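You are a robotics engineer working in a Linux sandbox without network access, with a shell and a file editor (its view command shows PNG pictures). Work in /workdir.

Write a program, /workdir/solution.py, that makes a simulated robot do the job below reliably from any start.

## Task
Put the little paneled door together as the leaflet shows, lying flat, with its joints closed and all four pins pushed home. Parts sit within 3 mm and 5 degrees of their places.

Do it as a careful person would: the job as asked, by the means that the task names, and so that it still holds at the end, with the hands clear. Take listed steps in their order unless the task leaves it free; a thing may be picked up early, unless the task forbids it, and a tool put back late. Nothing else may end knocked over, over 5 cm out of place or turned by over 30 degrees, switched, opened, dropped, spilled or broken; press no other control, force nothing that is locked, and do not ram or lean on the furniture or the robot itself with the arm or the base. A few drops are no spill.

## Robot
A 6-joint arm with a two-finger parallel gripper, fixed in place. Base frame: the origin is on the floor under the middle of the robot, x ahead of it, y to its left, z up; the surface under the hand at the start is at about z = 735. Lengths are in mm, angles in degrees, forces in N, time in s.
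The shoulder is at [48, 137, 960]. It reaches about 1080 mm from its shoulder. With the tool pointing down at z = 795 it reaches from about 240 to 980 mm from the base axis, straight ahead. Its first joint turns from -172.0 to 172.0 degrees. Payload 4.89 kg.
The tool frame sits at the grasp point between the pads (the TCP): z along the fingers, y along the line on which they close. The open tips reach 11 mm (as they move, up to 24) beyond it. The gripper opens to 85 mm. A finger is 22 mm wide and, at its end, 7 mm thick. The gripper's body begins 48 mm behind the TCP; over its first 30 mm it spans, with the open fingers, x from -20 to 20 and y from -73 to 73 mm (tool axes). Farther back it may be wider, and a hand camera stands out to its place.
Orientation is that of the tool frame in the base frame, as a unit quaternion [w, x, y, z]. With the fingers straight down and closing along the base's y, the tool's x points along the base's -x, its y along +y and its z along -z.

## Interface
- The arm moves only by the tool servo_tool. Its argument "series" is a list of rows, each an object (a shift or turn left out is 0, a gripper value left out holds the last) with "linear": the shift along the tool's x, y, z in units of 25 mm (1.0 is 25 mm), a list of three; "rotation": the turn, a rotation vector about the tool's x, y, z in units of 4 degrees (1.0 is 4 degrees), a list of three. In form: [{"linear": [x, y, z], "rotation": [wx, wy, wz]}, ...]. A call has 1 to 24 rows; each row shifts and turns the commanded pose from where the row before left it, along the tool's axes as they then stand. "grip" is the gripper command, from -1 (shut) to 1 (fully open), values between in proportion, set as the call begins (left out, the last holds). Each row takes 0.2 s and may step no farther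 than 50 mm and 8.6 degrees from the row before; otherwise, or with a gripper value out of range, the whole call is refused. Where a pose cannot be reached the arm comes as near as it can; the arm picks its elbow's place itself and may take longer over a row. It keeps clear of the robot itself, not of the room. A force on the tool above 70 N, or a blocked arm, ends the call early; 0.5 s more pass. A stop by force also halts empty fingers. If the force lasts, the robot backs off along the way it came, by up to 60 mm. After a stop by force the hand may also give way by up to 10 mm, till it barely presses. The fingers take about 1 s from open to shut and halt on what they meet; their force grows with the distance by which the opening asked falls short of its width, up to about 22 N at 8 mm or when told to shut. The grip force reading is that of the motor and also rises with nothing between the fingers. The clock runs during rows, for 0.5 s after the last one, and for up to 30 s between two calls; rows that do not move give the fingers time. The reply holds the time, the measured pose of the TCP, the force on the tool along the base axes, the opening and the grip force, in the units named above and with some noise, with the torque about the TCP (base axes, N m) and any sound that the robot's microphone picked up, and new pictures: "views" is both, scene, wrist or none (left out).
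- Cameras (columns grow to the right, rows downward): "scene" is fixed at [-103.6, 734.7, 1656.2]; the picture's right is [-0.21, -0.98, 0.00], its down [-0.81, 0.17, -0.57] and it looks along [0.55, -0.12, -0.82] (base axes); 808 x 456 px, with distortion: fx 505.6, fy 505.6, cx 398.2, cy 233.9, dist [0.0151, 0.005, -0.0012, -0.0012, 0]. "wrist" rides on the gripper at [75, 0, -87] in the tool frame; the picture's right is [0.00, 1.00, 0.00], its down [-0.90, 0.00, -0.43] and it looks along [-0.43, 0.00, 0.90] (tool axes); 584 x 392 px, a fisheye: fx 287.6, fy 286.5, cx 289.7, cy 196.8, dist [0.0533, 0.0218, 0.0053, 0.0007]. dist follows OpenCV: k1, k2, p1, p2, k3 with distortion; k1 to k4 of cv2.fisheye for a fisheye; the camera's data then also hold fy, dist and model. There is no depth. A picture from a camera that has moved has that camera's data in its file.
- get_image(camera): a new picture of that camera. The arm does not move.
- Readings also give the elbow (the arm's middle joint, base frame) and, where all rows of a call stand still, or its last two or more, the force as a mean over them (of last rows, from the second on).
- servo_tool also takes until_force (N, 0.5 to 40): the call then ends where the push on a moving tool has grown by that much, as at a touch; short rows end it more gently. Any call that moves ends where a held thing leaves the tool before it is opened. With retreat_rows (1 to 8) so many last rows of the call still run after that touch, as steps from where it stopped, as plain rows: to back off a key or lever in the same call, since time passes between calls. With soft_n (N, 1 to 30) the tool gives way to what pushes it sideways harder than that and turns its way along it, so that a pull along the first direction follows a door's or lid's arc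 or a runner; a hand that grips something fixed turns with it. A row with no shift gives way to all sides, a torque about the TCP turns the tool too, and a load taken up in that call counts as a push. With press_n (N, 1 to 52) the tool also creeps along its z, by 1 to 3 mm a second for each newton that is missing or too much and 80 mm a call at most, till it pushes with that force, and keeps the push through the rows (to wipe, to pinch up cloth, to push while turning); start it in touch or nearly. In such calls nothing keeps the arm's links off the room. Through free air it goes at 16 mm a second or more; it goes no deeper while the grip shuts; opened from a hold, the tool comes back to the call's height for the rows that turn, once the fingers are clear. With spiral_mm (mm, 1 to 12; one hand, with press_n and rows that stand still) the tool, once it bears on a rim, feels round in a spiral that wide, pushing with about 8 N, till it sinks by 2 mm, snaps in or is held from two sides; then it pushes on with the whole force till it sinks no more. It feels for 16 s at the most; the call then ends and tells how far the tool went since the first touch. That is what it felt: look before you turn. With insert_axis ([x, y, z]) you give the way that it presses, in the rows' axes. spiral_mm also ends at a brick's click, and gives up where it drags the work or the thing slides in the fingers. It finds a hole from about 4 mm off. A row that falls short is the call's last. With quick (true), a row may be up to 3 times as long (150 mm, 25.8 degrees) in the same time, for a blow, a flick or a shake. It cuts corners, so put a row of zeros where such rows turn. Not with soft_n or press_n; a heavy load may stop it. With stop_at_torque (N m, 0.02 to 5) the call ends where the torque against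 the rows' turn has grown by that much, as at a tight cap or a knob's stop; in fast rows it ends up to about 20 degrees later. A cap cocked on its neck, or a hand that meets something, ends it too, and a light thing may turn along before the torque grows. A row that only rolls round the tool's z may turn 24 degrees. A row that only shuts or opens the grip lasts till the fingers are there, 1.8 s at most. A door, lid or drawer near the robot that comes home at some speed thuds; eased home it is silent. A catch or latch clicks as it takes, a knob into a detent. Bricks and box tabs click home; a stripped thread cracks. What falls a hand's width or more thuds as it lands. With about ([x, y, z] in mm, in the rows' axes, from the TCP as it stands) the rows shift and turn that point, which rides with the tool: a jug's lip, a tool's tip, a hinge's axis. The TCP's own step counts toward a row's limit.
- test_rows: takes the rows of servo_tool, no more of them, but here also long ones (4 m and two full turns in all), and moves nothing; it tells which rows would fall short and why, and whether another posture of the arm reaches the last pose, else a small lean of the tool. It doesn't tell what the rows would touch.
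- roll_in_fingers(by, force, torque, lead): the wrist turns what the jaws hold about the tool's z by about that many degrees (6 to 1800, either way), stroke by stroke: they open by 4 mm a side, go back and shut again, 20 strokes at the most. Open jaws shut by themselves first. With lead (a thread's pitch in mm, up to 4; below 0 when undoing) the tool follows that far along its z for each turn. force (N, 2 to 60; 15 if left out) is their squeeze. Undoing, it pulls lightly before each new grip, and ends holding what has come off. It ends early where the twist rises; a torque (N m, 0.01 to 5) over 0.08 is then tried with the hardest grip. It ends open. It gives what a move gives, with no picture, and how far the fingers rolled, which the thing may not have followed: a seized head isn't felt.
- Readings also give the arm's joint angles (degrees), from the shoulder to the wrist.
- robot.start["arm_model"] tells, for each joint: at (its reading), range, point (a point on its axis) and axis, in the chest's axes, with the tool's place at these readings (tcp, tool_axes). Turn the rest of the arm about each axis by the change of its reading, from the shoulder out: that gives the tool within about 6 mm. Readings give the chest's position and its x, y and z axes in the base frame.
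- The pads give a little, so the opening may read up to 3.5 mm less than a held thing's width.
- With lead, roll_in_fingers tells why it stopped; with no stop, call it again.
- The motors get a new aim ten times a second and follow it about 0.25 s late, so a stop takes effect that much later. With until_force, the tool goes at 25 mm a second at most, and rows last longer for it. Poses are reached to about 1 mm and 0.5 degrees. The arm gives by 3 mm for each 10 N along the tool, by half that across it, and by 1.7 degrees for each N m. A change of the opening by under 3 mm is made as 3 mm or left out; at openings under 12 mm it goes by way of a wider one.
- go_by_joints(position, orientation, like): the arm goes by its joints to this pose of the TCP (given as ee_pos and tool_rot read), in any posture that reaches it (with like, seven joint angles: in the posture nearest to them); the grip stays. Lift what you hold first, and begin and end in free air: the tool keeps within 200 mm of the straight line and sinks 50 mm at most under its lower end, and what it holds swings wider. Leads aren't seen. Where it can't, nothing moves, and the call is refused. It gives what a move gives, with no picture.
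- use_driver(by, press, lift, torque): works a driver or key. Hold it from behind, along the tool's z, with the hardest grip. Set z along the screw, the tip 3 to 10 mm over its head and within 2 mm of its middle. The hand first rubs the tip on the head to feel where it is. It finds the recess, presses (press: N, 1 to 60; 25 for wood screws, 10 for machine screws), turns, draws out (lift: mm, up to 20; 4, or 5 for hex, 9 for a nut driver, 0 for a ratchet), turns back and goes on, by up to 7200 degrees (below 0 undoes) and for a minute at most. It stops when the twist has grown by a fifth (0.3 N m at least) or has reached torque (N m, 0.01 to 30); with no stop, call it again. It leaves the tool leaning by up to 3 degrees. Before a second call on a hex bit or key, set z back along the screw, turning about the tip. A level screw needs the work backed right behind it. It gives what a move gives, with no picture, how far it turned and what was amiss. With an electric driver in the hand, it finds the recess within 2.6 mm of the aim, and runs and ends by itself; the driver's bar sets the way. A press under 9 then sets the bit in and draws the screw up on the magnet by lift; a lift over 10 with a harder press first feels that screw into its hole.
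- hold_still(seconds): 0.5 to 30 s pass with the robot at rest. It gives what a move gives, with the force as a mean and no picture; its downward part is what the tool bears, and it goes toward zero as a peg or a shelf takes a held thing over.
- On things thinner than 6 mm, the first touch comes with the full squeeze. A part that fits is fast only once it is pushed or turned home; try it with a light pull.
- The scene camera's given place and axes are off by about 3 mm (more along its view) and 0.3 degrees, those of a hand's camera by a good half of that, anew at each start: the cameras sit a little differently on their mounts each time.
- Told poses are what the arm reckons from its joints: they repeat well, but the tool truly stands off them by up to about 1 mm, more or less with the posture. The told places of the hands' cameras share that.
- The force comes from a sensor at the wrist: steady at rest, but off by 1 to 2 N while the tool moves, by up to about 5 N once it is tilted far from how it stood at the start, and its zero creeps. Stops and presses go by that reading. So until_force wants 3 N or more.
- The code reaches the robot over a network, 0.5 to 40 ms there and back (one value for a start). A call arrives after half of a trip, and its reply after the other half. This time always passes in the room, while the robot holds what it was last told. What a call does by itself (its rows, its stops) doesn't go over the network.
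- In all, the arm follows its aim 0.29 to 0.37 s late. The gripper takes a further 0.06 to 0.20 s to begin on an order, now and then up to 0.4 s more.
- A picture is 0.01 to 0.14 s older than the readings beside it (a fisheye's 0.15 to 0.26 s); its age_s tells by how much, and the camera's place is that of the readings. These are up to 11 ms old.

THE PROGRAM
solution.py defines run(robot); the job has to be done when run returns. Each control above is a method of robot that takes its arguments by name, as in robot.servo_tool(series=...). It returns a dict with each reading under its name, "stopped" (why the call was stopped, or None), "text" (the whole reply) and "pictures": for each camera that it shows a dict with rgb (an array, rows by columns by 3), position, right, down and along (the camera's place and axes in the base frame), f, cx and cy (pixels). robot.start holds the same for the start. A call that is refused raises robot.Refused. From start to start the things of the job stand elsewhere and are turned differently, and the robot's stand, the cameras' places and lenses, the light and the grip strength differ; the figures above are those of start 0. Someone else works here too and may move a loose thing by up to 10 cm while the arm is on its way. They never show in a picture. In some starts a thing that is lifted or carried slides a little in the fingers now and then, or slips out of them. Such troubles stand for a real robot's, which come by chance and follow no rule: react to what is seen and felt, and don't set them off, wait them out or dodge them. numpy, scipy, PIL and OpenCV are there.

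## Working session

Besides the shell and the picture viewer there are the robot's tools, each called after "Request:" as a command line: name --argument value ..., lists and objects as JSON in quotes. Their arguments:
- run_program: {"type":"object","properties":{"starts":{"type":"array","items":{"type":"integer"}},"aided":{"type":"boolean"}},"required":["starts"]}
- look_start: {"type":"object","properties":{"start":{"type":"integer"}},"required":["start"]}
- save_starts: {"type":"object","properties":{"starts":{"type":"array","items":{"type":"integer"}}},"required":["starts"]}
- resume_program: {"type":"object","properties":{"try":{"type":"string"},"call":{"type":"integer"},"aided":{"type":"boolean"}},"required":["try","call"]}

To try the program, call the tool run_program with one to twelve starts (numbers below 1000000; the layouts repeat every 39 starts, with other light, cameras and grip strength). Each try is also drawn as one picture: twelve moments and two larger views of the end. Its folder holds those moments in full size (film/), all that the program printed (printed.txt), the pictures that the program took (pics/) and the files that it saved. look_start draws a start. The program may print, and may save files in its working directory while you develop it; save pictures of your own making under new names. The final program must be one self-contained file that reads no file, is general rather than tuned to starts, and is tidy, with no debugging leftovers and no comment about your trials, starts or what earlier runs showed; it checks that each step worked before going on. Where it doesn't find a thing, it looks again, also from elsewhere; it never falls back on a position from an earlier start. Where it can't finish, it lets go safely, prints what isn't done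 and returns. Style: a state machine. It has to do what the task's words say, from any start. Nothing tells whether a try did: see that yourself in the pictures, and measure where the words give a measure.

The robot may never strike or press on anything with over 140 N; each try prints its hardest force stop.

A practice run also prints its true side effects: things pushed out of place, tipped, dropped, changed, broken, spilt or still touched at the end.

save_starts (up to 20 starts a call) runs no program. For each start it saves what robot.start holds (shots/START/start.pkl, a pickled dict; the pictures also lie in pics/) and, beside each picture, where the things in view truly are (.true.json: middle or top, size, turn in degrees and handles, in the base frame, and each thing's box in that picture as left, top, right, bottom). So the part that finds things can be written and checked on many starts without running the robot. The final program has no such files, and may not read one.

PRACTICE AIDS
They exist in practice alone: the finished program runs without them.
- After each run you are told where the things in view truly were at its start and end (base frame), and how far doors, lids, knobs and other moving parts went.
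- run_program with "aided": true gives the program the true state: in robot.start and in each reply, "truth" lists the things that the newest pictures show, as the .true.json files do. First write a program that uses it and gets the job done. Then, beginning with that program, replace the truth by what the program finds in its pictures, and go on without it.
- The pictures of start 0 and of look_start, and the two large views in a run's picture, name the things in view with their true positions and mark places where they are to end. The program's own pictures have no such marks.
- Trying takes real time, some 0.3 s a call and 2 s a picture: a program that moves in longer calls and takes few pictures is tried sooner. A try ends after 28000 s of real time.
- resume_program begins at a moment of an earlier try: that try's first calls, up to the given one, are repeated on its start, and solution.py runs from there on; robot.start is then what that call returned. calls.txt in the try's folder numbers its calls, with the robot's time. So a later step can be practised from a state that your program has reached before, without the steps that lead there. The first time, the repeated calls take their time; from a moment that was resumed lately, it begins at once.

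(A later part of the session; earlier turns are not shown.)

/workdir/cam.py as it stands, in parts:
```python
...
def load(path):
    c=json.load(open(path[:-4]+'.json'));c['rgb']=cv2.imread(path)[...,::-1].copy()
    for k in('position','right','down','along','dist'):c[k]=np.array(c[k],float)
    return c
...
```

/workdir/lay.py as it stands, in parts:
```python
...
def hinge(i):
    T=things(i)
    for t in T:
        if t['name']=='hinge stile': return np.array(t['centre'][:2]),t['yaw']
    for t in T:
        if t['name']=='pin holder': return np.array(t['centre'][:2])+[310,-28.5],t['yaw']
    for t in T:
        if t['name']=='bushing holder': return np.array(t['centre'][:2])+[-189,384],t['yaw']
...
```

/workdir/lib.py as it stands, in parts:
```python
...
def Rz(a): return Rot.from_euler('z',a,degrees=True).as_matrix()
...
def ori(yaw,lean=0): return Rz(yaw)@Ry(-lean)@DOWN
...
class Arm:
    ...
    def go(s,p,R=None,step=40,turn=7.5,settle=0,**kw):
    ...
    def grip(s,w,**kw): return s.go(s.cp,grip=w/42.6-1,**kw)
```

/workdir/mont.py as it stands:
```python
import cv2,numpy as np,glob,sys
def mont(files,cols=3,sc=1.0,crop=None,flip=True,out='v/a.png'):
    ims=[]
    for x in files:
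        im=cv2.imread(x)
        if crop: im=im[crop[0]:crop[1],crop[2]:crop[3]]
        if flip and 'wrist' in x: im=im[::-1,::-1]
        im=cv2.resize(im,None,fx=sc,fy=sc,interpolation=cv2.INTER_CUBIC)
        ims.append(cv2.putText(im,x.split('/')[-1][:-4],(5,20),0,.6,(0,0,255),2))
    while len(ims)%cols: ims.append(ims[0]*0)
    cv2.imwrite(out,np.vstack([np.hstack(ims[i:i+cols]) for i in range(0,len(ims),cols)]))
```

View /workdir/v/a.png

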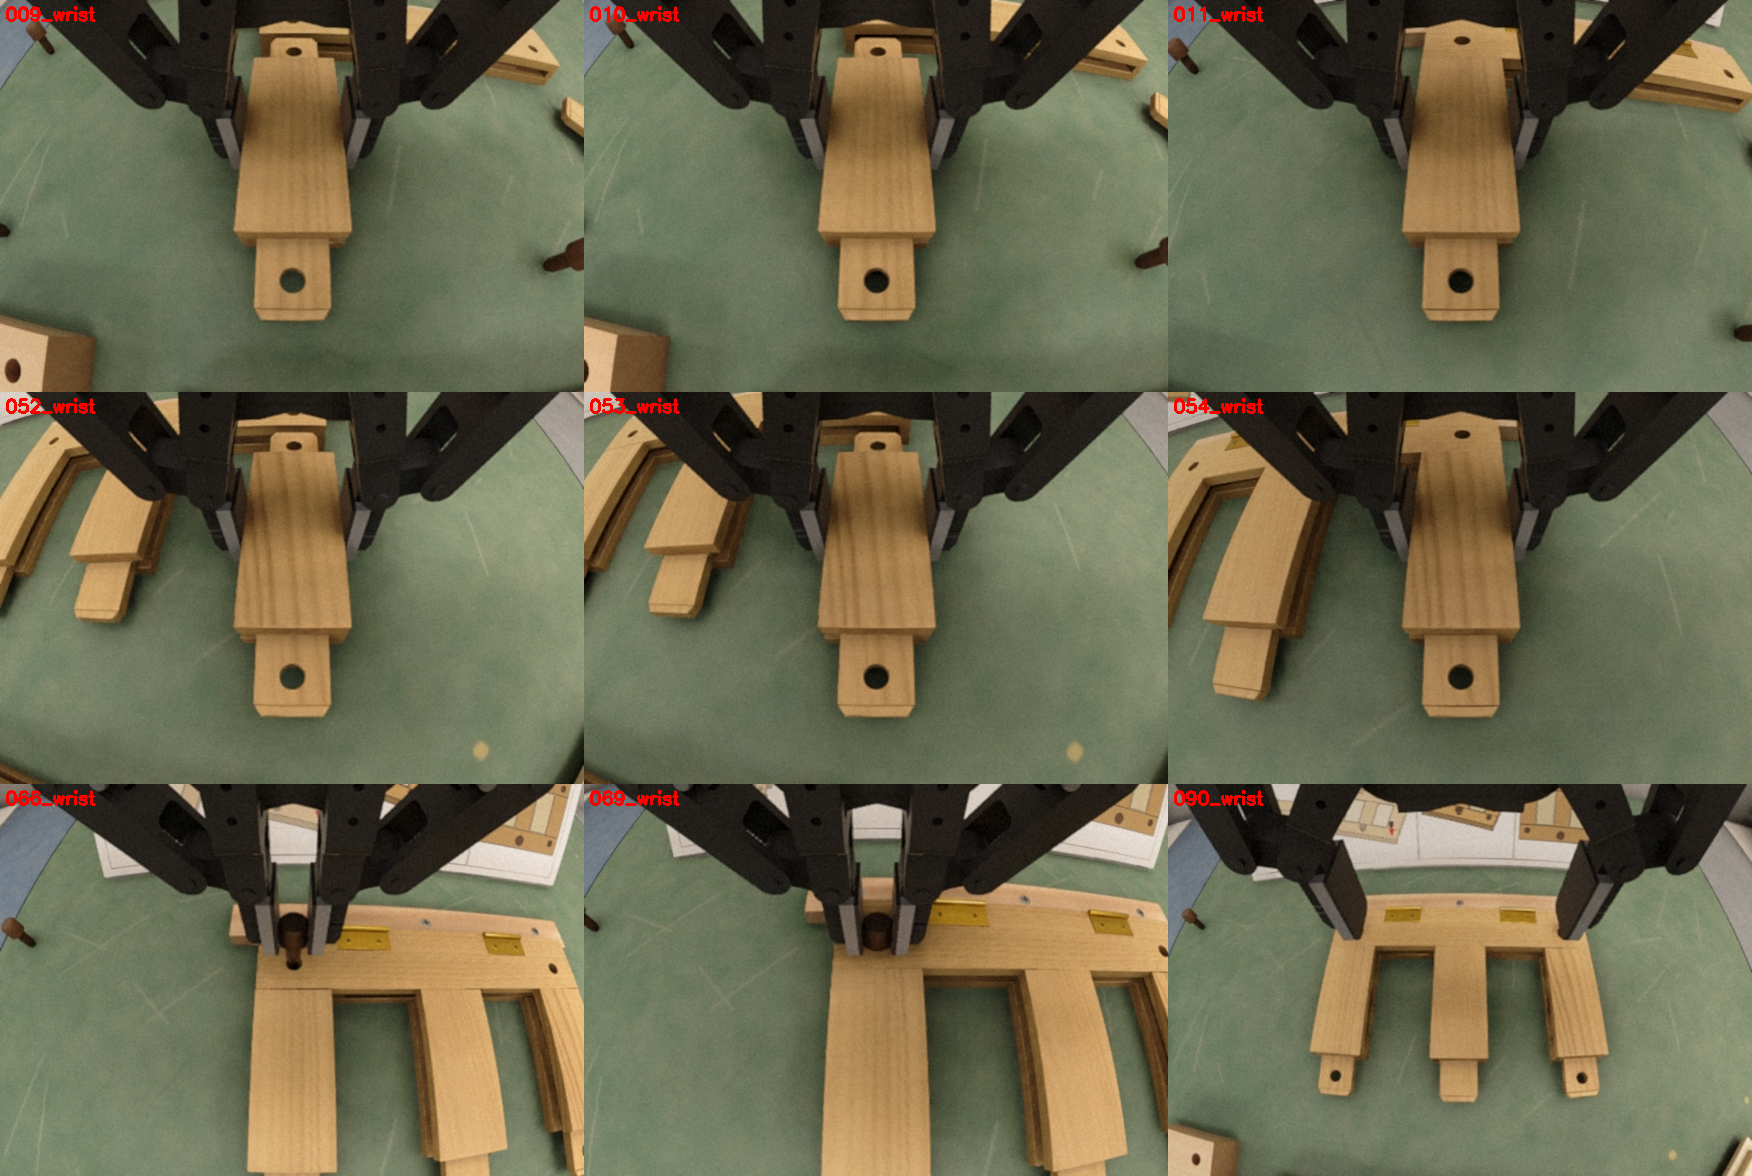

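```bash
cd /workdir; cat > solution.py <<'E'
import sys
sys.path.insert(0,'/workdir')
from lib import *
def run(robot):
    a=Arm(robot)
    Y=-51.5
    H=np.array([578.2,575.6,735.]);B=Rz(Y);a.H=H;a.B=B;a.q=True
    W=lambda u,v,z:H+B@np.array([u,v,z])
    R=ori(Y+90);a.cR=ori(-51.3+90);a.cp=np.array([578,576,735.])+Rz(-51.3)@[0,-70,130]
    def up(z=100): a.go([a.cp[0],a.cp[1],735+z])
    def pick(x,y,yaw,z,w):
        up();a.go([x,y,835],ori(yaw),grip=w/42.6-1);a.go([x,y,735+z],step=20);a.grip(0);up()
    def truth(n):
        o=robot.get_image(camera='scene')
        for t in o['truth']:
            c=(np.array(t['centre'])-H)@B
            if abs(c[0])<125 and c[1]>-230 and n in t['name']: print('   ',t['name'],c.round(1),t['yaw']-Y,t['tilt'],t['foot_top_z'])
    def press(u,v):
        a.go(W(u,v,100),R,grip=-1);a.go(W(u,v,65));a.go(W(u,v,50),step=1,until_force=4)
        a.go(W(u,v,45),step=1,until_force=35);print(a.o['text'][:300]);up()
    def pin(x,y,u,v):
        print('PIN',u,v)
        pick(x,y,39,45,30)
        a.go(W(u,v,100),R);a.go(W(u,v,72),views='wrist')
        a.go(W(u,v,42),step=2,until_force=5,views='wrist');a.grip(30);up()
    def panel(x,y,yaw,u):
        print('PANEL')
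        d=Rz(yaw)@[-15,0,0]
        pick(x+d[0],y+d[1],yaw,22,80)
        a.go(W(u,-179,100),R);a.go(W(u,-179,40),views='wrist');a.go(W(u,-179,22.2),step=2,until_force=4,views='wrist')
        a.go(W(u,-153,22.2),step=3,until_force=8,views='wrist');a.grip(72);up(60)
        a.go(W(u,-203,60),grip=-.3);a.go(W(u,-203,27));a.go(W(u,-120,27),step=4,until_force=10,views='wrist');a.go(a.cp-B@[0,4,0]);up();truth('panel')
    press(-90,-5);truth('pin')
    pick(377,450,124+90-180,25.3,60);a.go(W(0,-290,100),ori(Y+90));a.go(W(0,-290,25.5),step=10);a.grip(60);up()
    panel(250,765,72-90,-45)
    panel(541,219,-11+90,45)
    p=W(0,-290,0);pick(p[0],p[1],Y+90,25.3,60)
    a.go(W(0,-176,100),ori(Y+90),views='wrist');a.go(W(0,-176,25.5),step=4,until_force=4,views='wrist');a.grip(50);up()
    a.go(W(0,-176,100),R,grip=0,views='wrist');a.go(W(0,-176,52));a.grip(0,views='wrist');a.go(W(0,-125,52),step=2,until_force=10,views='wrist');a.grip(42);up();truth('')
    a.go(W(0,-170,100),R,grip=1);a.go(W(0,-170,15));a.go(W(0,-150,15),step=2,until_force=20,views='wrist');a.go(W(0,-170,15));up();truth('')
E
sed -i 's/pick(377,450,124+90-180,25.3,60);a.go(W(0,-290,100),ori(Y+90))/pick(377,450,124,25.3,60);a.go(W(0,-290,100),ori(Y+180))/; s/pick(p\[0\],p\[1\],Y+90,25.3,60)/pick(p[0],p[1],Y+180,25.3,60)/; s/a.go(W(0,-176,100),ori(Y+90),views/a.go(W(0,-176,100),ori(Y+180),views/' solution.py
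cat >> solution.py <<'E'
    pin(495,279,90,-125);pin(407,834,-90,-125);press(90,-125);truth('')
    a.go(W(0,-70,130),R,views='both',grip=1)
E

```

```text
(no output)
```

Request:
resume_program --try "007_start1" --call 77 --aided true

```text
start 1: the program ran to its end; ended at 279 s after 99 calls; force stops 0; side effects: none; picture: runs/008_start1/film.png
truly, at the start (base frame, mm): knob stile middle [377.0, 450.0, 756.0], turned 124.0 degrees; drilled end rail middle [407.0, 552.0, 746.0], turned 50.0 degrees; drilled end rail middle [753.0, 318.0, 746.0], turned 1.0 degrees; double-grooved rail middle [602.0, 390.0, 746.0], turned -178.0 degrees; raised panel middle [250.0, 765.0, 746.0], turned 72.0 degrees; raised panel middle [541.0, 219.0, 746.0], turned -11.0 degrees; walnut pin middle [307.0, 689.0, 751.0], turned 135.0 degrees; walnut pin middle [407.0, 834.0, 751.0], turned -43.0 degrees; walnut pin middle [176.0, 687.0, 751.0], turned 45.0 degrees; walnut pin middle [480.0, 445.0, 751.0], turned -87.0 degrees; pin holder middle [268.0, 604.0, 750.0], turned -51.0 degrees; hinge stile middle [578.0, 576.0, 746.0], turned -51.0 degrees
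truly, at the end (base frame, mm): knob stile middle [477.0, 494.0, 756.0], turned 129.0 degrees; drilled end rail middle [472.0, 605.0, 746.0], turned -52.0 degrees; drilled end rail middle [584.0, 465.0, 746.0], turned 129.0 degrees; double-grooved rail middle [528.0, 535.0, 746.0], turned 129.0 degrees; raised panel middle [501.0, 571.0, 746.0], turned 128.0 degrees; raised panel middle [557.0, 501.0, 746.0], turned -52.0 degrees; walnut pin middle [519.0, 643.0, 753.0], turned 136.0 degrees; walnut pin middle [424.0, 568.0, 753.0], turned -42.0 degrees; walnut pin middle [631.0, 502.0, 753.0], turned 47.0 degrees; walnut pin middle [537.0, 428.0, 753.0], turned -86.0 degrees; hinge stile middle [579.0, 576.0, 746.0], turned -51.0 degrees; leaflet middle [699.0, 730.0, 868.0], turned -50.0 degrees; pin holder middle [268.0, 604.0, 750.0], turned -51.0 degrees; medium drill bushing middle [794.0, 203.0, 757.0], turned -51.0 degrees
truly, parts that move: brown mailer right inner wall turns from 90 (shut) to 0 (open) degrees: -0 at the start, -0 to -0 on the way, -0 at the end; brown mailer right wall top turns from 90 (shut) to 0 (open) degrees: -0 at the start, -0 to -0 on the way, -0 at the end; brown mailer right outer wall turns from 90 (shut) to 0 (open) degrees: -0 at the start, -0 to -0 on the way, -0 at the end; brown mailer tuck flap turns from 90 (shut) to 0 (open) degrees: -0 at the start, -0 to -0 on the way, -0 at the end; brown mailer right lid wing turns from 90 (shut) to 0 (open) degrees: 0 at the start, 0 to 0 on the way, 0 at the end; brown mailer right back ear turns from 90 (shut) to 0 (open) degrees: 0 at the start, 0 to 0 on the way, 0 at the end
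.0]
    raised panel [-44.5 -63.3  11. ] 179.5 0 [735.0, 757.0]
    raised panel [ 45.2 -63.   11. ] -0.5 0 [735.0, 757.0]
    walnut pin [-89.6  -4.4  18. ] 187.5 0 [737.0, 770.0]
    walnut pin [90.5 -4.5 18. ] 98.5 0 [737.0, 770.0]
    hinge stile [ 0.2  0.9 11. ] 0.5 0 [735.0, 757.0]
    leaflet [-45.6 190.7 133. ] 1.5 0 [735.0, 1000.0]
PIN 90 -125
at [ 180.2 -250.2   99.4] err [-0.1 -0.4 -0.6] F [-0.2  0.2 -0.3] op 30.4 0.2 t 239.4 []
at [ 179.8 -250.4   44.4] err [-0.5 -0.6 -0.6] F [0.3 0.1 0.3] op 13.5 23.0 t 241.9 []
at [  89.9 -124.9   46.4] err [-0.1  0.1  4.4] F [ 0.4 -0.2  0.3] op 13.5 22.6 t 248.8 ['stopped in row 15: the']
at [  89.9 -124.9   46.4] err [-0.1  0.1  0. ] F [ 0.4 -0.1  0.2] op 29.6 0.0 t 250.1 []
PIN -90 -125
at [-307.5   28.2   99.7] err [ 1.3  1.3 -0.3] F [-0.  -0.4 -0.4] op 29.6 0.0 t 254.9 []
at [-308.1   28.5   44.6] err [ 0.7  1.6 -0.4] F [ 0.3 -0.   0.4] op 14.0 22.9 t 257.6 []
at [ -89.8 -123.7   45.9] err [0.2 1.3 3.9] F [0.2 0.2 0.5] op 13.5 22.3 t 265.4 ['stopped in row 15: the']
at [ -89.8 -123.7   45.9] err [0.2 1.3 0. ] F [0.1 0.2 0.3] op 29.9 0.1 t 266.6 []
at [  90.4 -124.9  100.5] err [0.4 0.1 0.5] F [-0.   0.3  0. ] op 0.0 18.9 t 269.3 []
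at [  90.3 -124.4   58.6] err [0.3 0.6 8.6] F [-0.   0.3  0.8] op 0.0 12.9 t 272.8 ['stopped in row 11: the']
at [  90.3 -124.4   58.1] err [ 0.3  0.6 13.1] F [-1.2 -8.2 32. ] op 0.0 13.2 t 276.3 []
time_s: 276.3
ee_pos: [537.1, 427.5, 793.1]
tool_rot: [0.001, -0.33, 0.944, -0.001]
wrist_force: [-7.2, -4.2, 32.0]
ft_torque: [-0.17, 0.22, 0.03]
opening: 0.0
gripper_force: 13.2
joint angles: [29.8, 35.2, 0.0, 98.9, 134.2, 90.1, -8.7]
elbow: [268.9, 127.9, 1307.0]
joints allow a turn about the too
    knob stile [   0.9 -130.    21. ] 180.5 0 [735.0, 778.0]
    drilled end rail [-89.1 -64.8  11. ] -0.5 0 [735.0, 757.0]
    drilled end rail [ 90.2 -64.3  11. ] 180.5 0 [735.0, 757.0]
    double-grooved rail [  0.5 -64.6  11. ] 180.5 0 [735.0, 757.0]
    raised panel [-44.5 -63.3  11. ] 179.5 0 [735.0, 757.0]
    raised panel [ 45.2 -63.   11. ] -0.5 0 [735.0, 757.0]
    walnut pin [-89.6  -4.4  18. ] 187.5 0 [737.0, 770.0]
    walnut pin [ -90.  -125.4   18. ] 9.5 0 [737.0, 770.0]
    walnut pin [90.5 -4.5 18. ] 98.5 0 [737.0, 770.0]
    walnut pin [  89.9 -124.1   18. ] -34.5 0 [737.0, 770.0]
    hinge stile [ 0.2  0.9 11. ] 0.5 0 [735.0, 757.0]
    leaflet [-45.6 190.7 133. ] 1.5 0 [735.0, 1000.0]
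at [ -0.2 -69.8 129.3] err [-0.2  0.2 -0.7] F [0.5 0.1 0. ] op 84.8 0.1 t 278.8 []
```

```bash
cd /workdir; head -52 runs/008*/printed.txt | cut -c1-200 
```

```text
at [-90.1  -4.6  99.7] err [-0.1  0.4 -0.3] F [ 0.4  0.  -0.3] op 0.0 18.6 t 119.8 []
at [-89.9  -4.6  58.5] err [0.1 0.4 8.5] F [0.1 0.3 0.9] op 0.0 12.9 t 123.3 ['stopped in row 10: the']
at [-89.9  -4.5  58. ] err [ 0.1  0.5 13. ] F [ 1.3 -7.4 27.9] op 0.0 13.0 t 126.7 []
time_s: 126.7
ee_pos: [518.7, 643.2, 793.0]
tool_rot: [0.001, -0.328, 0.945, 0.001]
wrist_force: [-5.0, -5.6, 27.9]
ft_torque: [-0.14, 0.18, -0.03]
opening: 0.0
gripper_force: 13.0
joint angles: [44.7, 52.0, 0.0, 66.6, 118.6, 89.9, 6.4]
elbow: [292.9, 240.0, 1222.1]
joints allow a turn about the too
    walnut pin [-89.6  -4.4  18. ] 187.5 0 [737.0, 770.0]
    walnut pin [89.8 -5.3 18. ] 97.5 0 [737.0, 770.0]
at [ -27.  -235.6   99.9] err [ 0.   0.  -0.1] F [ 0.2  0.4 -0.4] op 60.1 0.1 t 131.7 []
at [ -27.  -235.6   24.6] err [ 0.   0.  -0.7] F [-0.1 -0.   0.6] op 40.0 22.6 t 135.1 []
at [  -0.9 -290.3   25.2] err [-0.9 -0.3 -0.3] F [0.2 0.3 0.3] op 59.5 0.0 t 140.8 []
PANEL
at [-365.2 -146.    99.5] err [-0.1  1.2 -0.5] F [ 0.1  0.2 -0.1] op 80.3 0.1 t 147.3 []
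at [-365.4 -145.5   21.7] err [-0.4  1.7 -0.3] F [-0.   0.2  0.7] op 60.1 23.0 t 150.7 []
at [ -44.5 -179.3   21.6] err [ 0.5 -0.3 -0.6] F [ 0.3 -0.3  0.8] op 60.1 22.3 t 157.8 []
at [ -45.  -152.9   21.8] err [ 0.   0.1 -0.4] F [-0.6  0.1  0.1] op 60.1 22.6 t 160.2 []
at [ -44.9 -153.    21.9] err [ 0.1 -0.  -0.3] F [-0.1 -0.1  0.1] op 72.0 0.0 t 161.5 []
at [ -45.1 -202.6   59.8] err [-0.1  0.4 -0.2] F [-0.   0.4  0. ] op 29.9 0.1 t 163.5 []
at [ -44.8 -124.5   26.5] err [ 0.2 -4.5 -0.5] F [ 0.5 -1.7  0.2] op 29.9 0.0 t 169.3 ['stopped in row 21: the']
    raised panel [-44.5 -63.3  11. ] 179.5 0 [735.0, 757.0]
PANEL
at [ 264.9 -263.9   99.4] err [-0.7 -1.4 -0.6] F [-0.2  0.4 -0.1] op 80.1 0.1 t 174.6 []
at [ 265.2 -263.4   21.4] err [-0.5 -0.9 -0.6] F [-0.2  0.1  0.7] op 60.1 22.5 t 178.2 []
at [  44.9 -179.1   21.5] err [-0.1 -0.1 -0.7] F [0.3 0.2 0.7] op 60.1 23.0 t 184.7 []
at [  44.8 -153.7   21.4] err [-0.2 -0.7 -0.8] F [-0.2 -0.5  0.2] op 60.1 22.3 t 187.1 []
at [  45.2 -152.9   21.5] err [ 0.2  0.1 -0.7] F [-0.  -0.1 -0. ] op 72.0 0.1 t 188.2 []
at [  44.9 -203.2   59.3] err [-0.1 -0.2 -0.7] F [0.4 0.5 0.1] op 29.6 0.0 t 190.8 []
at [  45.4 -124.6   26.2] err [ 0.4 -4.6 -0.8] F [ 0.4 -0.7 -0.4] op 29.6 0.0 t 196.6 ['stopped in row 21: the']
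    raised panel [-44.5 -63.3  11. ] 179.5 0 [735.0, 757.0]
    raised panel [ 45.2 -63.   11. ] -0.5 0 [735.0, 757.0]
at [  -0.6 -289.9   98.9] err [-0.6  0.1 -1.1] F [0.2 0.5 0. ] op 60.3 0.1 t 202.5 []
at [  -0.4 -289.7   23.9] err [-0.4  0.3 -1.4] F [ 0.1 -0.1  0.1] op 40.0 23.2 t 206.1 []
at [  -0.2 -175.2   25.2] err [-0.2  0.8 -0.3] F [ 0.  0. -1.] op 40.0 22.5 t 212.9 []
at [   0.6 -175.8   25.3] err [ 0.6  0.2 -0.2] F [ 0.5 -1.2  0.4] op 50.4 0.1 t 214.2 []
at [  -0.2 -175.4   99.3] err [-0.2  0.6 -0.7] F [-0.2  0.3 -0.5] op 42.4 0.2 t 218.3 []
at [  -0.4 -175.9   51.2] err [-0.4  0.1 -0.8] F [0.1 0.2 0.3] op 21.6 22.6 t 220.8 []
at [  -0.  -128.9   51. ] err [-0.  -3.9 -1. ] F [-0.1 -1.9 -0.4] op 21.6 23.0 t 227.3 ['stopped in row 8: the ']
at [  -0.1 -128.7   51.2] err [-0.1  0.2 -0.8] F [-0.  -0.6 -0.4] op 41.6 0.1 t 228.6 []
    knob stile [   0.1 -129.4   21. ] 180.5 0 [735.0, 778.0]
    drilled end rail [-89.9 -64.2  11. ] 0.5 0 [735.0, 757.0]
    drilled end rail [ 90.2 -64.3  11. ] 180.5 0 [735.0, 757.0]
    double-grooved rail [  0.5 -64.6  11. ] 180.5 0 [735.0, 757.0]
    raised panel [-44.5 -63.3  11. ] 179.5 0 [735.0, 757.0]
    raised panel [ 45.2 -63.   11. ] -0.5 0 [735.0, 757.0]
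    walnut pin [-89.6  -4.4  18. ] 187.5 0 [737.0, 770.0]
```

```bash
cd /workdir
mkdir -p src; cat > src/10_geometry.py <<'E'
"""Puts the paneled door together in the order of its leaflet.

Lengths are in mm, angles in degrees, forces in N.  The door's frame sits under the middle of
the hinge stile: x along the stile, y towards the batten behind it, z up from the bench.
"""
import itertools

import cv2
import numpy as np
from scipy.spatial.transform import Rotation


class Setback(Exception):
    """A step did not go as meant; the state machine looks again and tries anew."""


# ----------------------------------------------------------------------------------------------
# Geometry
# ----------------------------------------------------------------------------------------------

UP = np.array([0.0, 0.0, 1.0])


def rotation(vector):
    return Rotation.from_rotvec(vector, degrees=True).as_matrix()


def rotation_vector(matrix):
    return Rotation.from_matrix(matrix).as_rotvec(degrees=True)


def about_z(angle):
    c, s = np.cos(np.radians(angle)), np.sin(np.radians(angle))
    return np.array([[c, -s, 0.0], [s, c, 0.0], [0.0, 0.0, 1.0]])


def heading(vector):
    return np.degrees(np.arctan2(vector[1], vector[0]))


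def wrap(angle, period=360.0):
    return (angle + period / 2) % period - period / 2


def norm(vectors):
    return np.linalg.norm(vectors, axis=-1)


def unit(vectors):
    return vectors / (norm(vectors)[..., None] + 1e-12)


class Pose:
    """A rigid frame.  Called with points of its own, it gives them in its parent's frame."""

    def __init__(self, p, axes=None):
        self.p = np.array(p, float)
        self.axes = np.eye(3) if axes is None else axes

    def __call__(self, points):
        return np.asarray(points, float) @ self.axes.T + self.p

    def __mul__(self, other):
        return Pose(self(other.p), self.axes @ other.axes)

    def local(self, points):
        return (np.asarray(points, float) - self.p) @ self.axes

    def inverse(self):
        return Pose(-self.p @ self.axes, self.axes.T)

    def nudged(self, step):
        """Shifted by step[:3] and turned by step[3:], both along its own axes."""
        return self * Pose(step[:3], rotation(step[3:]))

    @property
    def yaw(self):
        return heading(self.axes[:, 0])

    @property
    def tilt(self):
        return np.degrees(np.arccos(np.clip(self.axes[2, 2], -1.0, 1.0)))


def flat(x, y, z=0.0, yaw=0.0):
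    return Pose([x, y, z], about_z(yaw))


class Hand(Pose):
    """A pose of the tool with its closing line level.

    With no lean the fingers point down and the camera looks out towards yaw; a positive lean
    swings the fingertips out that way too.
    """

    def __init__(self, p, yaw, lean=0.0):
        c, s = np.cos(np.radians(lean)), np.sin(np.radians(lean))
        super().__init__(p, about_z(yaw) @ np.array([[-c, 0.0, s], [0.0, 1.0, 0.0], [-s, 0.0, -c]]))
        self.turn, self.lean = yaw, lean

    def shifted(self, by):
        return Hand(self.p + by, self.turn, self.lean)

    def at_height(self, z):
        return Hand([self.p[0], self.p[1], z], self.turn, self.lean)

    def carried(self, source, target):
        """Where the hand is once the thing it holds has gone from one level pose to another."""
        turn = target.yaw - source.yaw
        return Hand(target.p + about_z(turn) @ (self.p - source.p), self.turn + turn, self.lean)


def box(x, y, z):
    """The corners of a box; each argument is a range, or a half width about zero."""
    spans = [s if isinstance(s, tuple) else (-s, s) for s in (x, y, z)]
    return np.array(list(itertools.product(*spans)), float)


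def ring(x, y, z, radius, count=20):
    angles = np.linspace(0, 2 * np.pi, count, endpoint=False)
    return np.stack([x + radius * np.cos(angles), y + radius * np.sin(angles), np.full(count, z)], 1)


def turned(*profile):
    """Points round a turned body on the z axis, from (height, radius) pairs."""
    return np.vstack([ring(0, 0, z, radius) for z, radius in profile])


def lattice(x, y, z, pitch):
    """Points that fill a box, given as for box()."""
    spans = [s if isinstance(s, tuple) else (-s, s) for s in (x, y, z)]
    ticks = [np.linspace(a, b, int(np.ceil(abs(b - a) / pitch)) + 1) for a, b in spans]
    return np.stack(np.meshgrid(*ticks, indexing="ij"), -1).reshape(-1, 3)
E
cat > src/20_arm.py <<'E'


# ----------------------------------------------------------------------------------------------
# The arm
# ----------------------------------------------------------------------------------------------

FULL_OPENING = 85.0
CAMERA_PLACE = np.array([75.0, 0.0, -87.0])
CAMERA_SLANT = 25.5


def tip_reach(opening):
    """How far the fingertips stand out beyond the TCP."""
    return np.interp(opening, [0, 14, 25, 40, 55, 70, 85], [24.0, 24.1, 23.9, 22.3, 19.8, 16.0, 10.5])


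class Kinematics:
    """Tells which poses the arm reaches with its elbow up."""

    STRETCH = 0.988
    ROLL_LIMIT = 166.0

    def __init__(self, start):
        model = start["arm_model"]
        points, axes = np.array(model["point"], float), np.array(model["axis"], float)
        side = axes[1]

        def link(a, b):
            return norm(np.cross(points[b] - points[a], side))

        self.base = points[0] + start["chest position"]
        self.length = link(1, 3) + link(3, 4)
        self.offset = (points[5] - points[0]) @ side
        self.wrist = abs((points[6] - points[5]) @ axes[5])
        self.tool = abs((np.array(model["tcp"]) - points[5]) @ axes[6])

    def bearing(self, p):
        """The heading of the arm's plane when it reaches for p."""
        d = np.asarray(p)[:2] - self.base[:2]
        return heading(d) - np.degrees(np.arcsin(min(1.0, self.offset / norm(d))))

    def solve(self, hand):
        """How far the arm is stretched (1 is straight) and the roll of its last joint."""
        along = hand.axes[:, 2]
        wrist = hand.p - self.tool * along
        side = about_z(self.bearing(wrist))[:, 1]
        out = unit(np.cross(along, side))
        reach = wrist - self.wrist * out - self.offset * side - self.base
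        roll = np.degrees(np.arctan2(hand.axes[:, 1] @ out, -hand.axes[:, 0] @ out))
        return norm(reach) / self.length, roll

    def reaches(self, hand):
        stretch, roll = self.solve(hand)
        return 0.35 < stretch < self.STRETCH and abs(roll) < self.ROLL_LIMIT

    def unwound(self, hand):
        """The same pose, with the yaw counted the way that the last joint can turn to it."""
        bearing = self.bearing(hand.p - self.tool * hand.axes[:, 2])
        middle = bearing - self.solve(hand)[1]
        return Hand(hand.p, middle + wrap(hand.turn - middle), hand.lean)


class Arm:
    """Moves the tool.  Rows count from the commanded pose, which is tracked by a Kalman filter."""

    MAX_ROWS = 24
    REST = {"linear": [0.0, 0.0, 0.0]}
    SCATTER = np.diag([0.4, 0.4, 0.4, 0.15, 0.15, 0.15]) ** 2

    def __init__(self, robot):
        self.robot = robot
        self.kinematics = Kinematics(robot.start)
        self.read(robot.start)
        self.command = self.pose
        self.doubt = 4 * self.SCATTER
        self.aim = self.hand

    def read(self, reply):
        w, x, y, z = reply["tool_rot"]
        self.reply = reply
        self.pose = Pose(reply["ee_pos"], Rotation.from_quat([x, y, z, w]).as_matrix())
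        self.opening = reply["opening"]
        self.force = np.array(reply["wrist_force"], float)

    @property
    def hand(self):
        """The measured pose as a Hand."""
        axes = self.pose.axes
        yaw = heading(axes[:, 1]) - 90
        lean = np.degrees(np.arctan2(axes[:, 2] @ about_z(yaw)[:, 0], -axes[2, 2]))
        return self.kinematics.unwound(Hand(self.pose.p, yaw, lean))

    def line(self, start, goal, pace):
        """Evenly spaced poses from start to goal, at most pace (mm) apart."""
        turn, lean = goal.turn - start.turn, goal.lean - start.lean
        count = int(np.ceil(max(norm(goal.p - start.p) / pace, np.hypot(turn, lean) / 7.0, 1.0)))
        return [Hand(start.p + f * (goal.p - start.p), start.turn + f * turn, start.lean + f * lean)
                for f in np.arange(1, count + 1) / count]

    def move(self, *goals, pace=35.0, guard=None, opening=None):
        """Goes through the goals in straight lines.  Returns False if it was stopped on the way."""
        path, last = [], self.aim
        for goal in goals:
            goal = self.kinematics.unwound(goal)
            path += self.line(last, goal, pace) + [goal] * (len(goals) > 1)
            last = goal
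        options = {} if guard is None else {"until_force": guard}
        if opening is not None:
            options["grip"] = float(np.clip(2 * opening / FULL_OPENING - 1, -1, 1))
        return all(self.send(path[i:i + self.MAX_ROWS], options)
                   for i in range(0, len(path), self.MAX_ROWS))

    def send(self, path, options):
        rows, last = [], self.command
        for pose in path:
            step = last.inverse() * pose
            rows.append({"linear": (step.p / 25).tolist(),
                         "rotation": (rotation_vector(step.axes) / 4).tolist()})
            last = pose
        start = self.command
        self.read(self.robot.servo_tool(series=rows, **options))
        stopped = bool(self.reply["stopped"])
        self.aim = path[-1]
        if stopped:
            self.aim = self.stopping_place(path)
        self.track(start, stopped)
        return not stopped

    def stopping_place(self, path):
        """The commanded pose after a stop: on the path, as far along as the tool got."""
        nearest = min(path, key=lambda pose: norm(pose.p - self.pose.p)
                      + norm(rotation_vector(pose.axes.T @ self.pose.axes)))
        way = unit(path[-1].p - self.command.p)
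        aim = nearest.shifted(way * ((self.pose.p - nearest.p) @ way))
        strayed = norm(aim.p - self.pose.p) > 2 or norm(rotation_vector(aim.axes.T @ self.pose.axes)) > 1
        return self.hand if strayed else aim

    def track(self, start, stopped):
        carry = np.eye(6)
        carry[:3, 3:] = np.radians(np.cross(self.aim.p - start.p, np.eye(3)))
        self.doubt = carry @ self.doubt @ carry.T + self.SCATTER * (1.0 if stopped else 0.01)
        miss = np.r_[self.pose.p - self.aim.p, rotation_vector(self.pose.axes @ self.aim.axes.T)]
        if norm(miss[:3]) > 3:
            self.doubt = self.doubt + 100 * self.SCATTER
        gain = self.doubt @ np.linalg.inv(self.doubt + self.SCATTER)
        drift = gain @ miss
        self.doubt = (np.eye(6) - gain) @ self.doubt
        self.command = Pose(self.aim.p + drift[:3], rotation(drift[3:]) @ self.aim.axes)

    def settle(self, goal):
        """Goes to a pose in free air and trims what the joints' stiction leaves."""
        self.move(goal)
        for _ in range(2):
            miss = goal.p - self.pose.p
            if norm(miss[:2]) < 0.45:
                break
            self.move(self.aim.shifted(0.7 * miss))

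    def grip(self, opening):
        """Works the fingers with the arm at rest."""
        grip = float(np.clip(2 * opening / FULL_OPENING - 1, -1, 1))
        self.read(self.robot.servo_tool(series=[self.REST], grip=grip))

    def picture(self):
        """A wrist picture taken at rest."""
        self.read(self.robot.servo_tool(series=[self.REST], views="wrist"))
        return self.reply["pictures"]["wrist"]
E
cat > dev_survey.py <<'E'


import json, pickle
def run(robot):
    arm=Arm(robot);K=arm.kinematics
    H=json.load(open('/workdir/hinge.json'))
    import os
    T=robot.start['truth']
    ks=[t for t in T if t['name']=='knob stile'][0]['centre']
    lay=min(range(39),key=lambda i:norm(np.array([t for t in json.load(open(f'/workdir/shots/{i}/pics/000_scene.true.json'))['things'] if t['name']=='knob stile'][0]['centre'])-ks))
    door=flat(*H[str(lay)],735,-51.4)
    out=[];truth={}
    def note(o):
        for t in o['truth']:
            if 'size' in t: truth[(t['name'],tuple(t['centre']))]=t
    note(robot.start)
    for u,v,h,yaw,lean in[(0,-170,380,0,-15),(-240,-150,300,25,-10),(-200,-120,280,-80,-20),(0,-60,210,0,-10),(0,-260,250,0,-10),(200,-120,280,80,-20),(240,-150,300,-25,-10)]:
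        c=door([u,v,h])
        while True:
            hand=Hand([0,0,0],door.yaw+90+yaw,lean);hand=hand.shifted(c-hand(CAMERA_PLACE))
            if K.reaches(hand): break
            c=c-10*unit(np.r_[c[:2]-K.base[:2],0])
        ok=arm.move(hand);pic=arm.picture();note(arm.reply)
        print(lay,ok,(arm.pose.p-hand.p).round(1),np.round(K.solve(hand),2),arm.reply['joint angles'][-1],(arm.command.p-arm.aim.p).round(1))
        out.append(dict(pic=pic,p=arm.pose.p,axes=arm.pose.axes,opening=arm.opening))
    os.makedirs('/workdir/data',exist_ok=True)
    pickle.dump(dict(views=out,start=robot.start,truth=list(truth.values()),lay=lay),open(f'survey.pkl','wb'))
E
cat src/10* src/20* dev_survey.py | sed "/os.makedirs/d" > solution.py
```

```text
(no output)
```

Request:
run_program --starts '[6,23]' --aided true

```text
start 6: the program ran to its end; ended at 27 s after 14 calls; force stops 0; side effects: none; picture: runs/009_start6/film.png
truly, at the start (base frame, mm): knob stile middle [635.0, -185.0, 756.0], turned 120.0 degrees; drilled end rail middle [604.0, 125.0, 746.0], turned -32.0 degrees; drilled end rail middle [811.0, -324.0, 746.0], turned 168.0 degrees; double-grooved rail middle [953.0, -155.0, 746.0], turned 32.0 degrees; raised panel middle [694.0, 278.0, 746.0], turned -95.0 degrees; raised panel middle [763.0, -111.0, 746.0], turned 145.0 degrees; walnut pin middle [527.0, 261.0, 751.0], turned 86.0 degrees; walnut pin middle [427.0, 135.0, 751.0], turned 94.0 degrees; walnut pin middle [690.0, 106.0, 751.0], turned -130.0 degrees; walnut pin middle [609.0, -24.0, 751.0], turned -39.0 degrees; pin holder middle [480.0, 38.0, 750.0], turned -51.0 degrees; cherry sample middle [395.0, 290.0, 743.0], turned -54.0 degrees
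truly, at the end (base frame, mm): knob stile middle [635.0, -185.0, 756.0], turned 120.0 degrees; drilled end rail middle [604.0, 125.0, 746.0], turned -32.0 degrees; drilled end rail middle [811.0, -324.0, 746.0], turned 168.0 degrees; double-grooved rail middle [953.0, -155.0, 746.0], turned 32.0 degrees; raised panel middle [694.0, 278.0, 746.0], turned -95.0 degrees; raised panel middle [763.0, -111.0, 746.0], turned 145.0 degrees; walnut pin middle [527.0, 261.0, 751.0], turned 86.0 degrees; walnut pin middle [427.0, 135.0, 751.0], turned 94.0 degrees; walnut pin middle [690.0, 106.0, 751.0], turned -130.0 degrees; walnut pin middle [609.0, -24.0, 751.0], turned -39.0 degrees; medium drill bushing middle [1006.0, -362.0, 757.0], turned -51.0 degrees; large drill bushing middle [985.0, -406.0, 757.0], turned -51.0 degrees; turned spacer middle [900.0, -449.0, 755.0], turned -51.0 degrees; small drill bushing middle [1032.0, -395.0, 757.0], turned -51.0 degrees; bushing holder middle [1015.0, -409.0, 748.0], turned -51.0 degrees; small drill bushing middle [1011.0, -439.0, 757.0], turned -51.0 degrees
truly, parts that move: brown mailer right inner wall turns from 90 (shut) to 0 (open) degrees: -0 at the start, -0 to -0 on the way, -0 at the end; brown mailer right wall top turns from 90 (shut) to 0 (open) degrees: -0 at the start, -0 to -0 on the way, -0 at the end
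6 True [ 0.  -0.7 -0.1] [  0.79 -51.1 ] -51.4 [-0.2 -0.5 -0.5]
6 True [ 0.7 -0.  -0.3] [  0.59 -56.58] -56.7 [ 0.4  0.  -0.3]
6 True [ 0.3 -0.3 -0.2] [ 0.65 27.97] 27.8 [ 0.  -0.1 -0.1]
6 True [-0.   0.2  0.3] [  0.81 -45.65] -45.5 [ 0.1 -0.   0.2]
6 True [-0.1  0.4  0.6] [  0.65 -59.29] -59.1 [-0.   0.1  0.2]
6 True [0.1 0.1 0.3] [   0.76 -140.38] -140.4 [0.1 0.  0.1]
6 True [-0.5  0.3 -0.1] [  0.98 -37.97] -37.9 [-0.1  0.1  0. ]

start 23: the program ran to its end; ended at 25 s after 14 calls; force stops 0; side effects: none; picture: runs/009_start23/film.png
truly, at the start (base frame, mm): knob stile middle [416.0, 552.0, 756.0], turned -47.0 degrees; drilled end rail middle [582.0, 662.0, 746.0], turned 38.0 degrees; drilled end rail middle [803.0, 409.0, 746.0], turned 167.0 degrees; double-grooved rail middle [633.0, 472.0, 746.0], turned -43.0 degrees; raised panel middle [433.0, 840.0, 746.0], turned -144.0 degrees; raised panel middle [690.0, 265.0, 746.0], turned -169.0 degrees; walnut pin middle [549.0, 621.0, 751.0], turned 145.0 degrees; walnut pin middle [302.0, 809.0, 751.0], turned 102.0 degrees; walnut pin middle [471.0, 750.0, 751.0], turned -119.0 degrees; walnut pin middle [567.0, 801.0, 751.0], turned 42.0 degrees; pin holder middle [374.0, 710.0, 750.0], turned -51.0 degrees
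truly, at the end (base frame, mm): knob stile middle [416.0, 552.0, 756.0], turned -47.0 degrees; drilled end rail middle [582.0, 662.0, 746.0], turned 38.0 degrees; drilled end rail middle [803.0, 409.0, 746.0], turned 167.0 degrees; double-grooved rail middle [633.0, 472.0, 746.0], turned -43.0 degrees; raised panel middle [433.0, 840.0, 746.0], turned -144.0 degrees; raised panel middle [690.0, 265.0, 746.0], turned -169.0 degrees; walnut pin middle [549.0, 621.0, 751.0], turned 145.0 degrees; walnut pin middle [302.0, 809.0, 751.0], turned 102.0 degrees; walnut pin middle [471.0, 750.0, 751.0], turned -119.0 degrees; walnut pin middle [567.0, 801.0, 751.0], turned 42.0 degrees; medium drill bushing middle [900.0, 309.0, 757.0], turned -51.0 degrees; large drill bushing middle [879.0, 265.0, 757.0], turned -51.0 degrees; turned spacer middle [794.0, 222.0, 755.0], turned -51.0 degrees; small drill bushing middle [926.0, 276.0, 757.0], turned -51.0 degrees; bushing holder middle [909.0, 263.0, 748.0], turned -51.0 degrees; small drill bushing middle [905.0, 233.0, 757.0], turned -51.0 degrees
truly, parts that move: brown mailer right inner wall turns from 90 (shut) to 0 (open) degrees: -0 at the start, -0 to -0 on the way, -0 at the end
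23 True [-0.3 -0.2  0. ] [0.98 0.36] 0.2 [-0.6 -0.   0.5]
23 True [-0.  -0.6 -0.9] [ 0.98 -7.22] -7.4 [-0.3 -0.3 -0.6]
23 True [ 0.1  0.4 -0.3] [ 0.92 85.84] 85.7 [0.1 0.1 0. ]
23 True [-1.   0.  -0.7] [ 0.98 -0.15] -0.1 [-0.3 -0.1 -0.4]
23 True [-0.1  0.4  0. ] [0.83 0.7 ] 0.7 [-0.1  0.  -0. ]
23 True [-0.2 -0.1 -0.1] [  0.89 -84.56] -84.3 [ 0.  -0.1  0.1]
23 True [-0.3  0.1 -0.1] [0.97 6.73] 6.6 [-0.  0. -0.]
```

```bash
cd /workdir; sed -i '/print(lay,ok/d' dev_survey.py; cat src/10* src/20* dev_survey.py | sed "/os.makedirs/d" > solution.py; ls runs/009_start6
```

```text
calls.txt
film
film.png
pics
printed.txt
solution.py
survey.pkl
```

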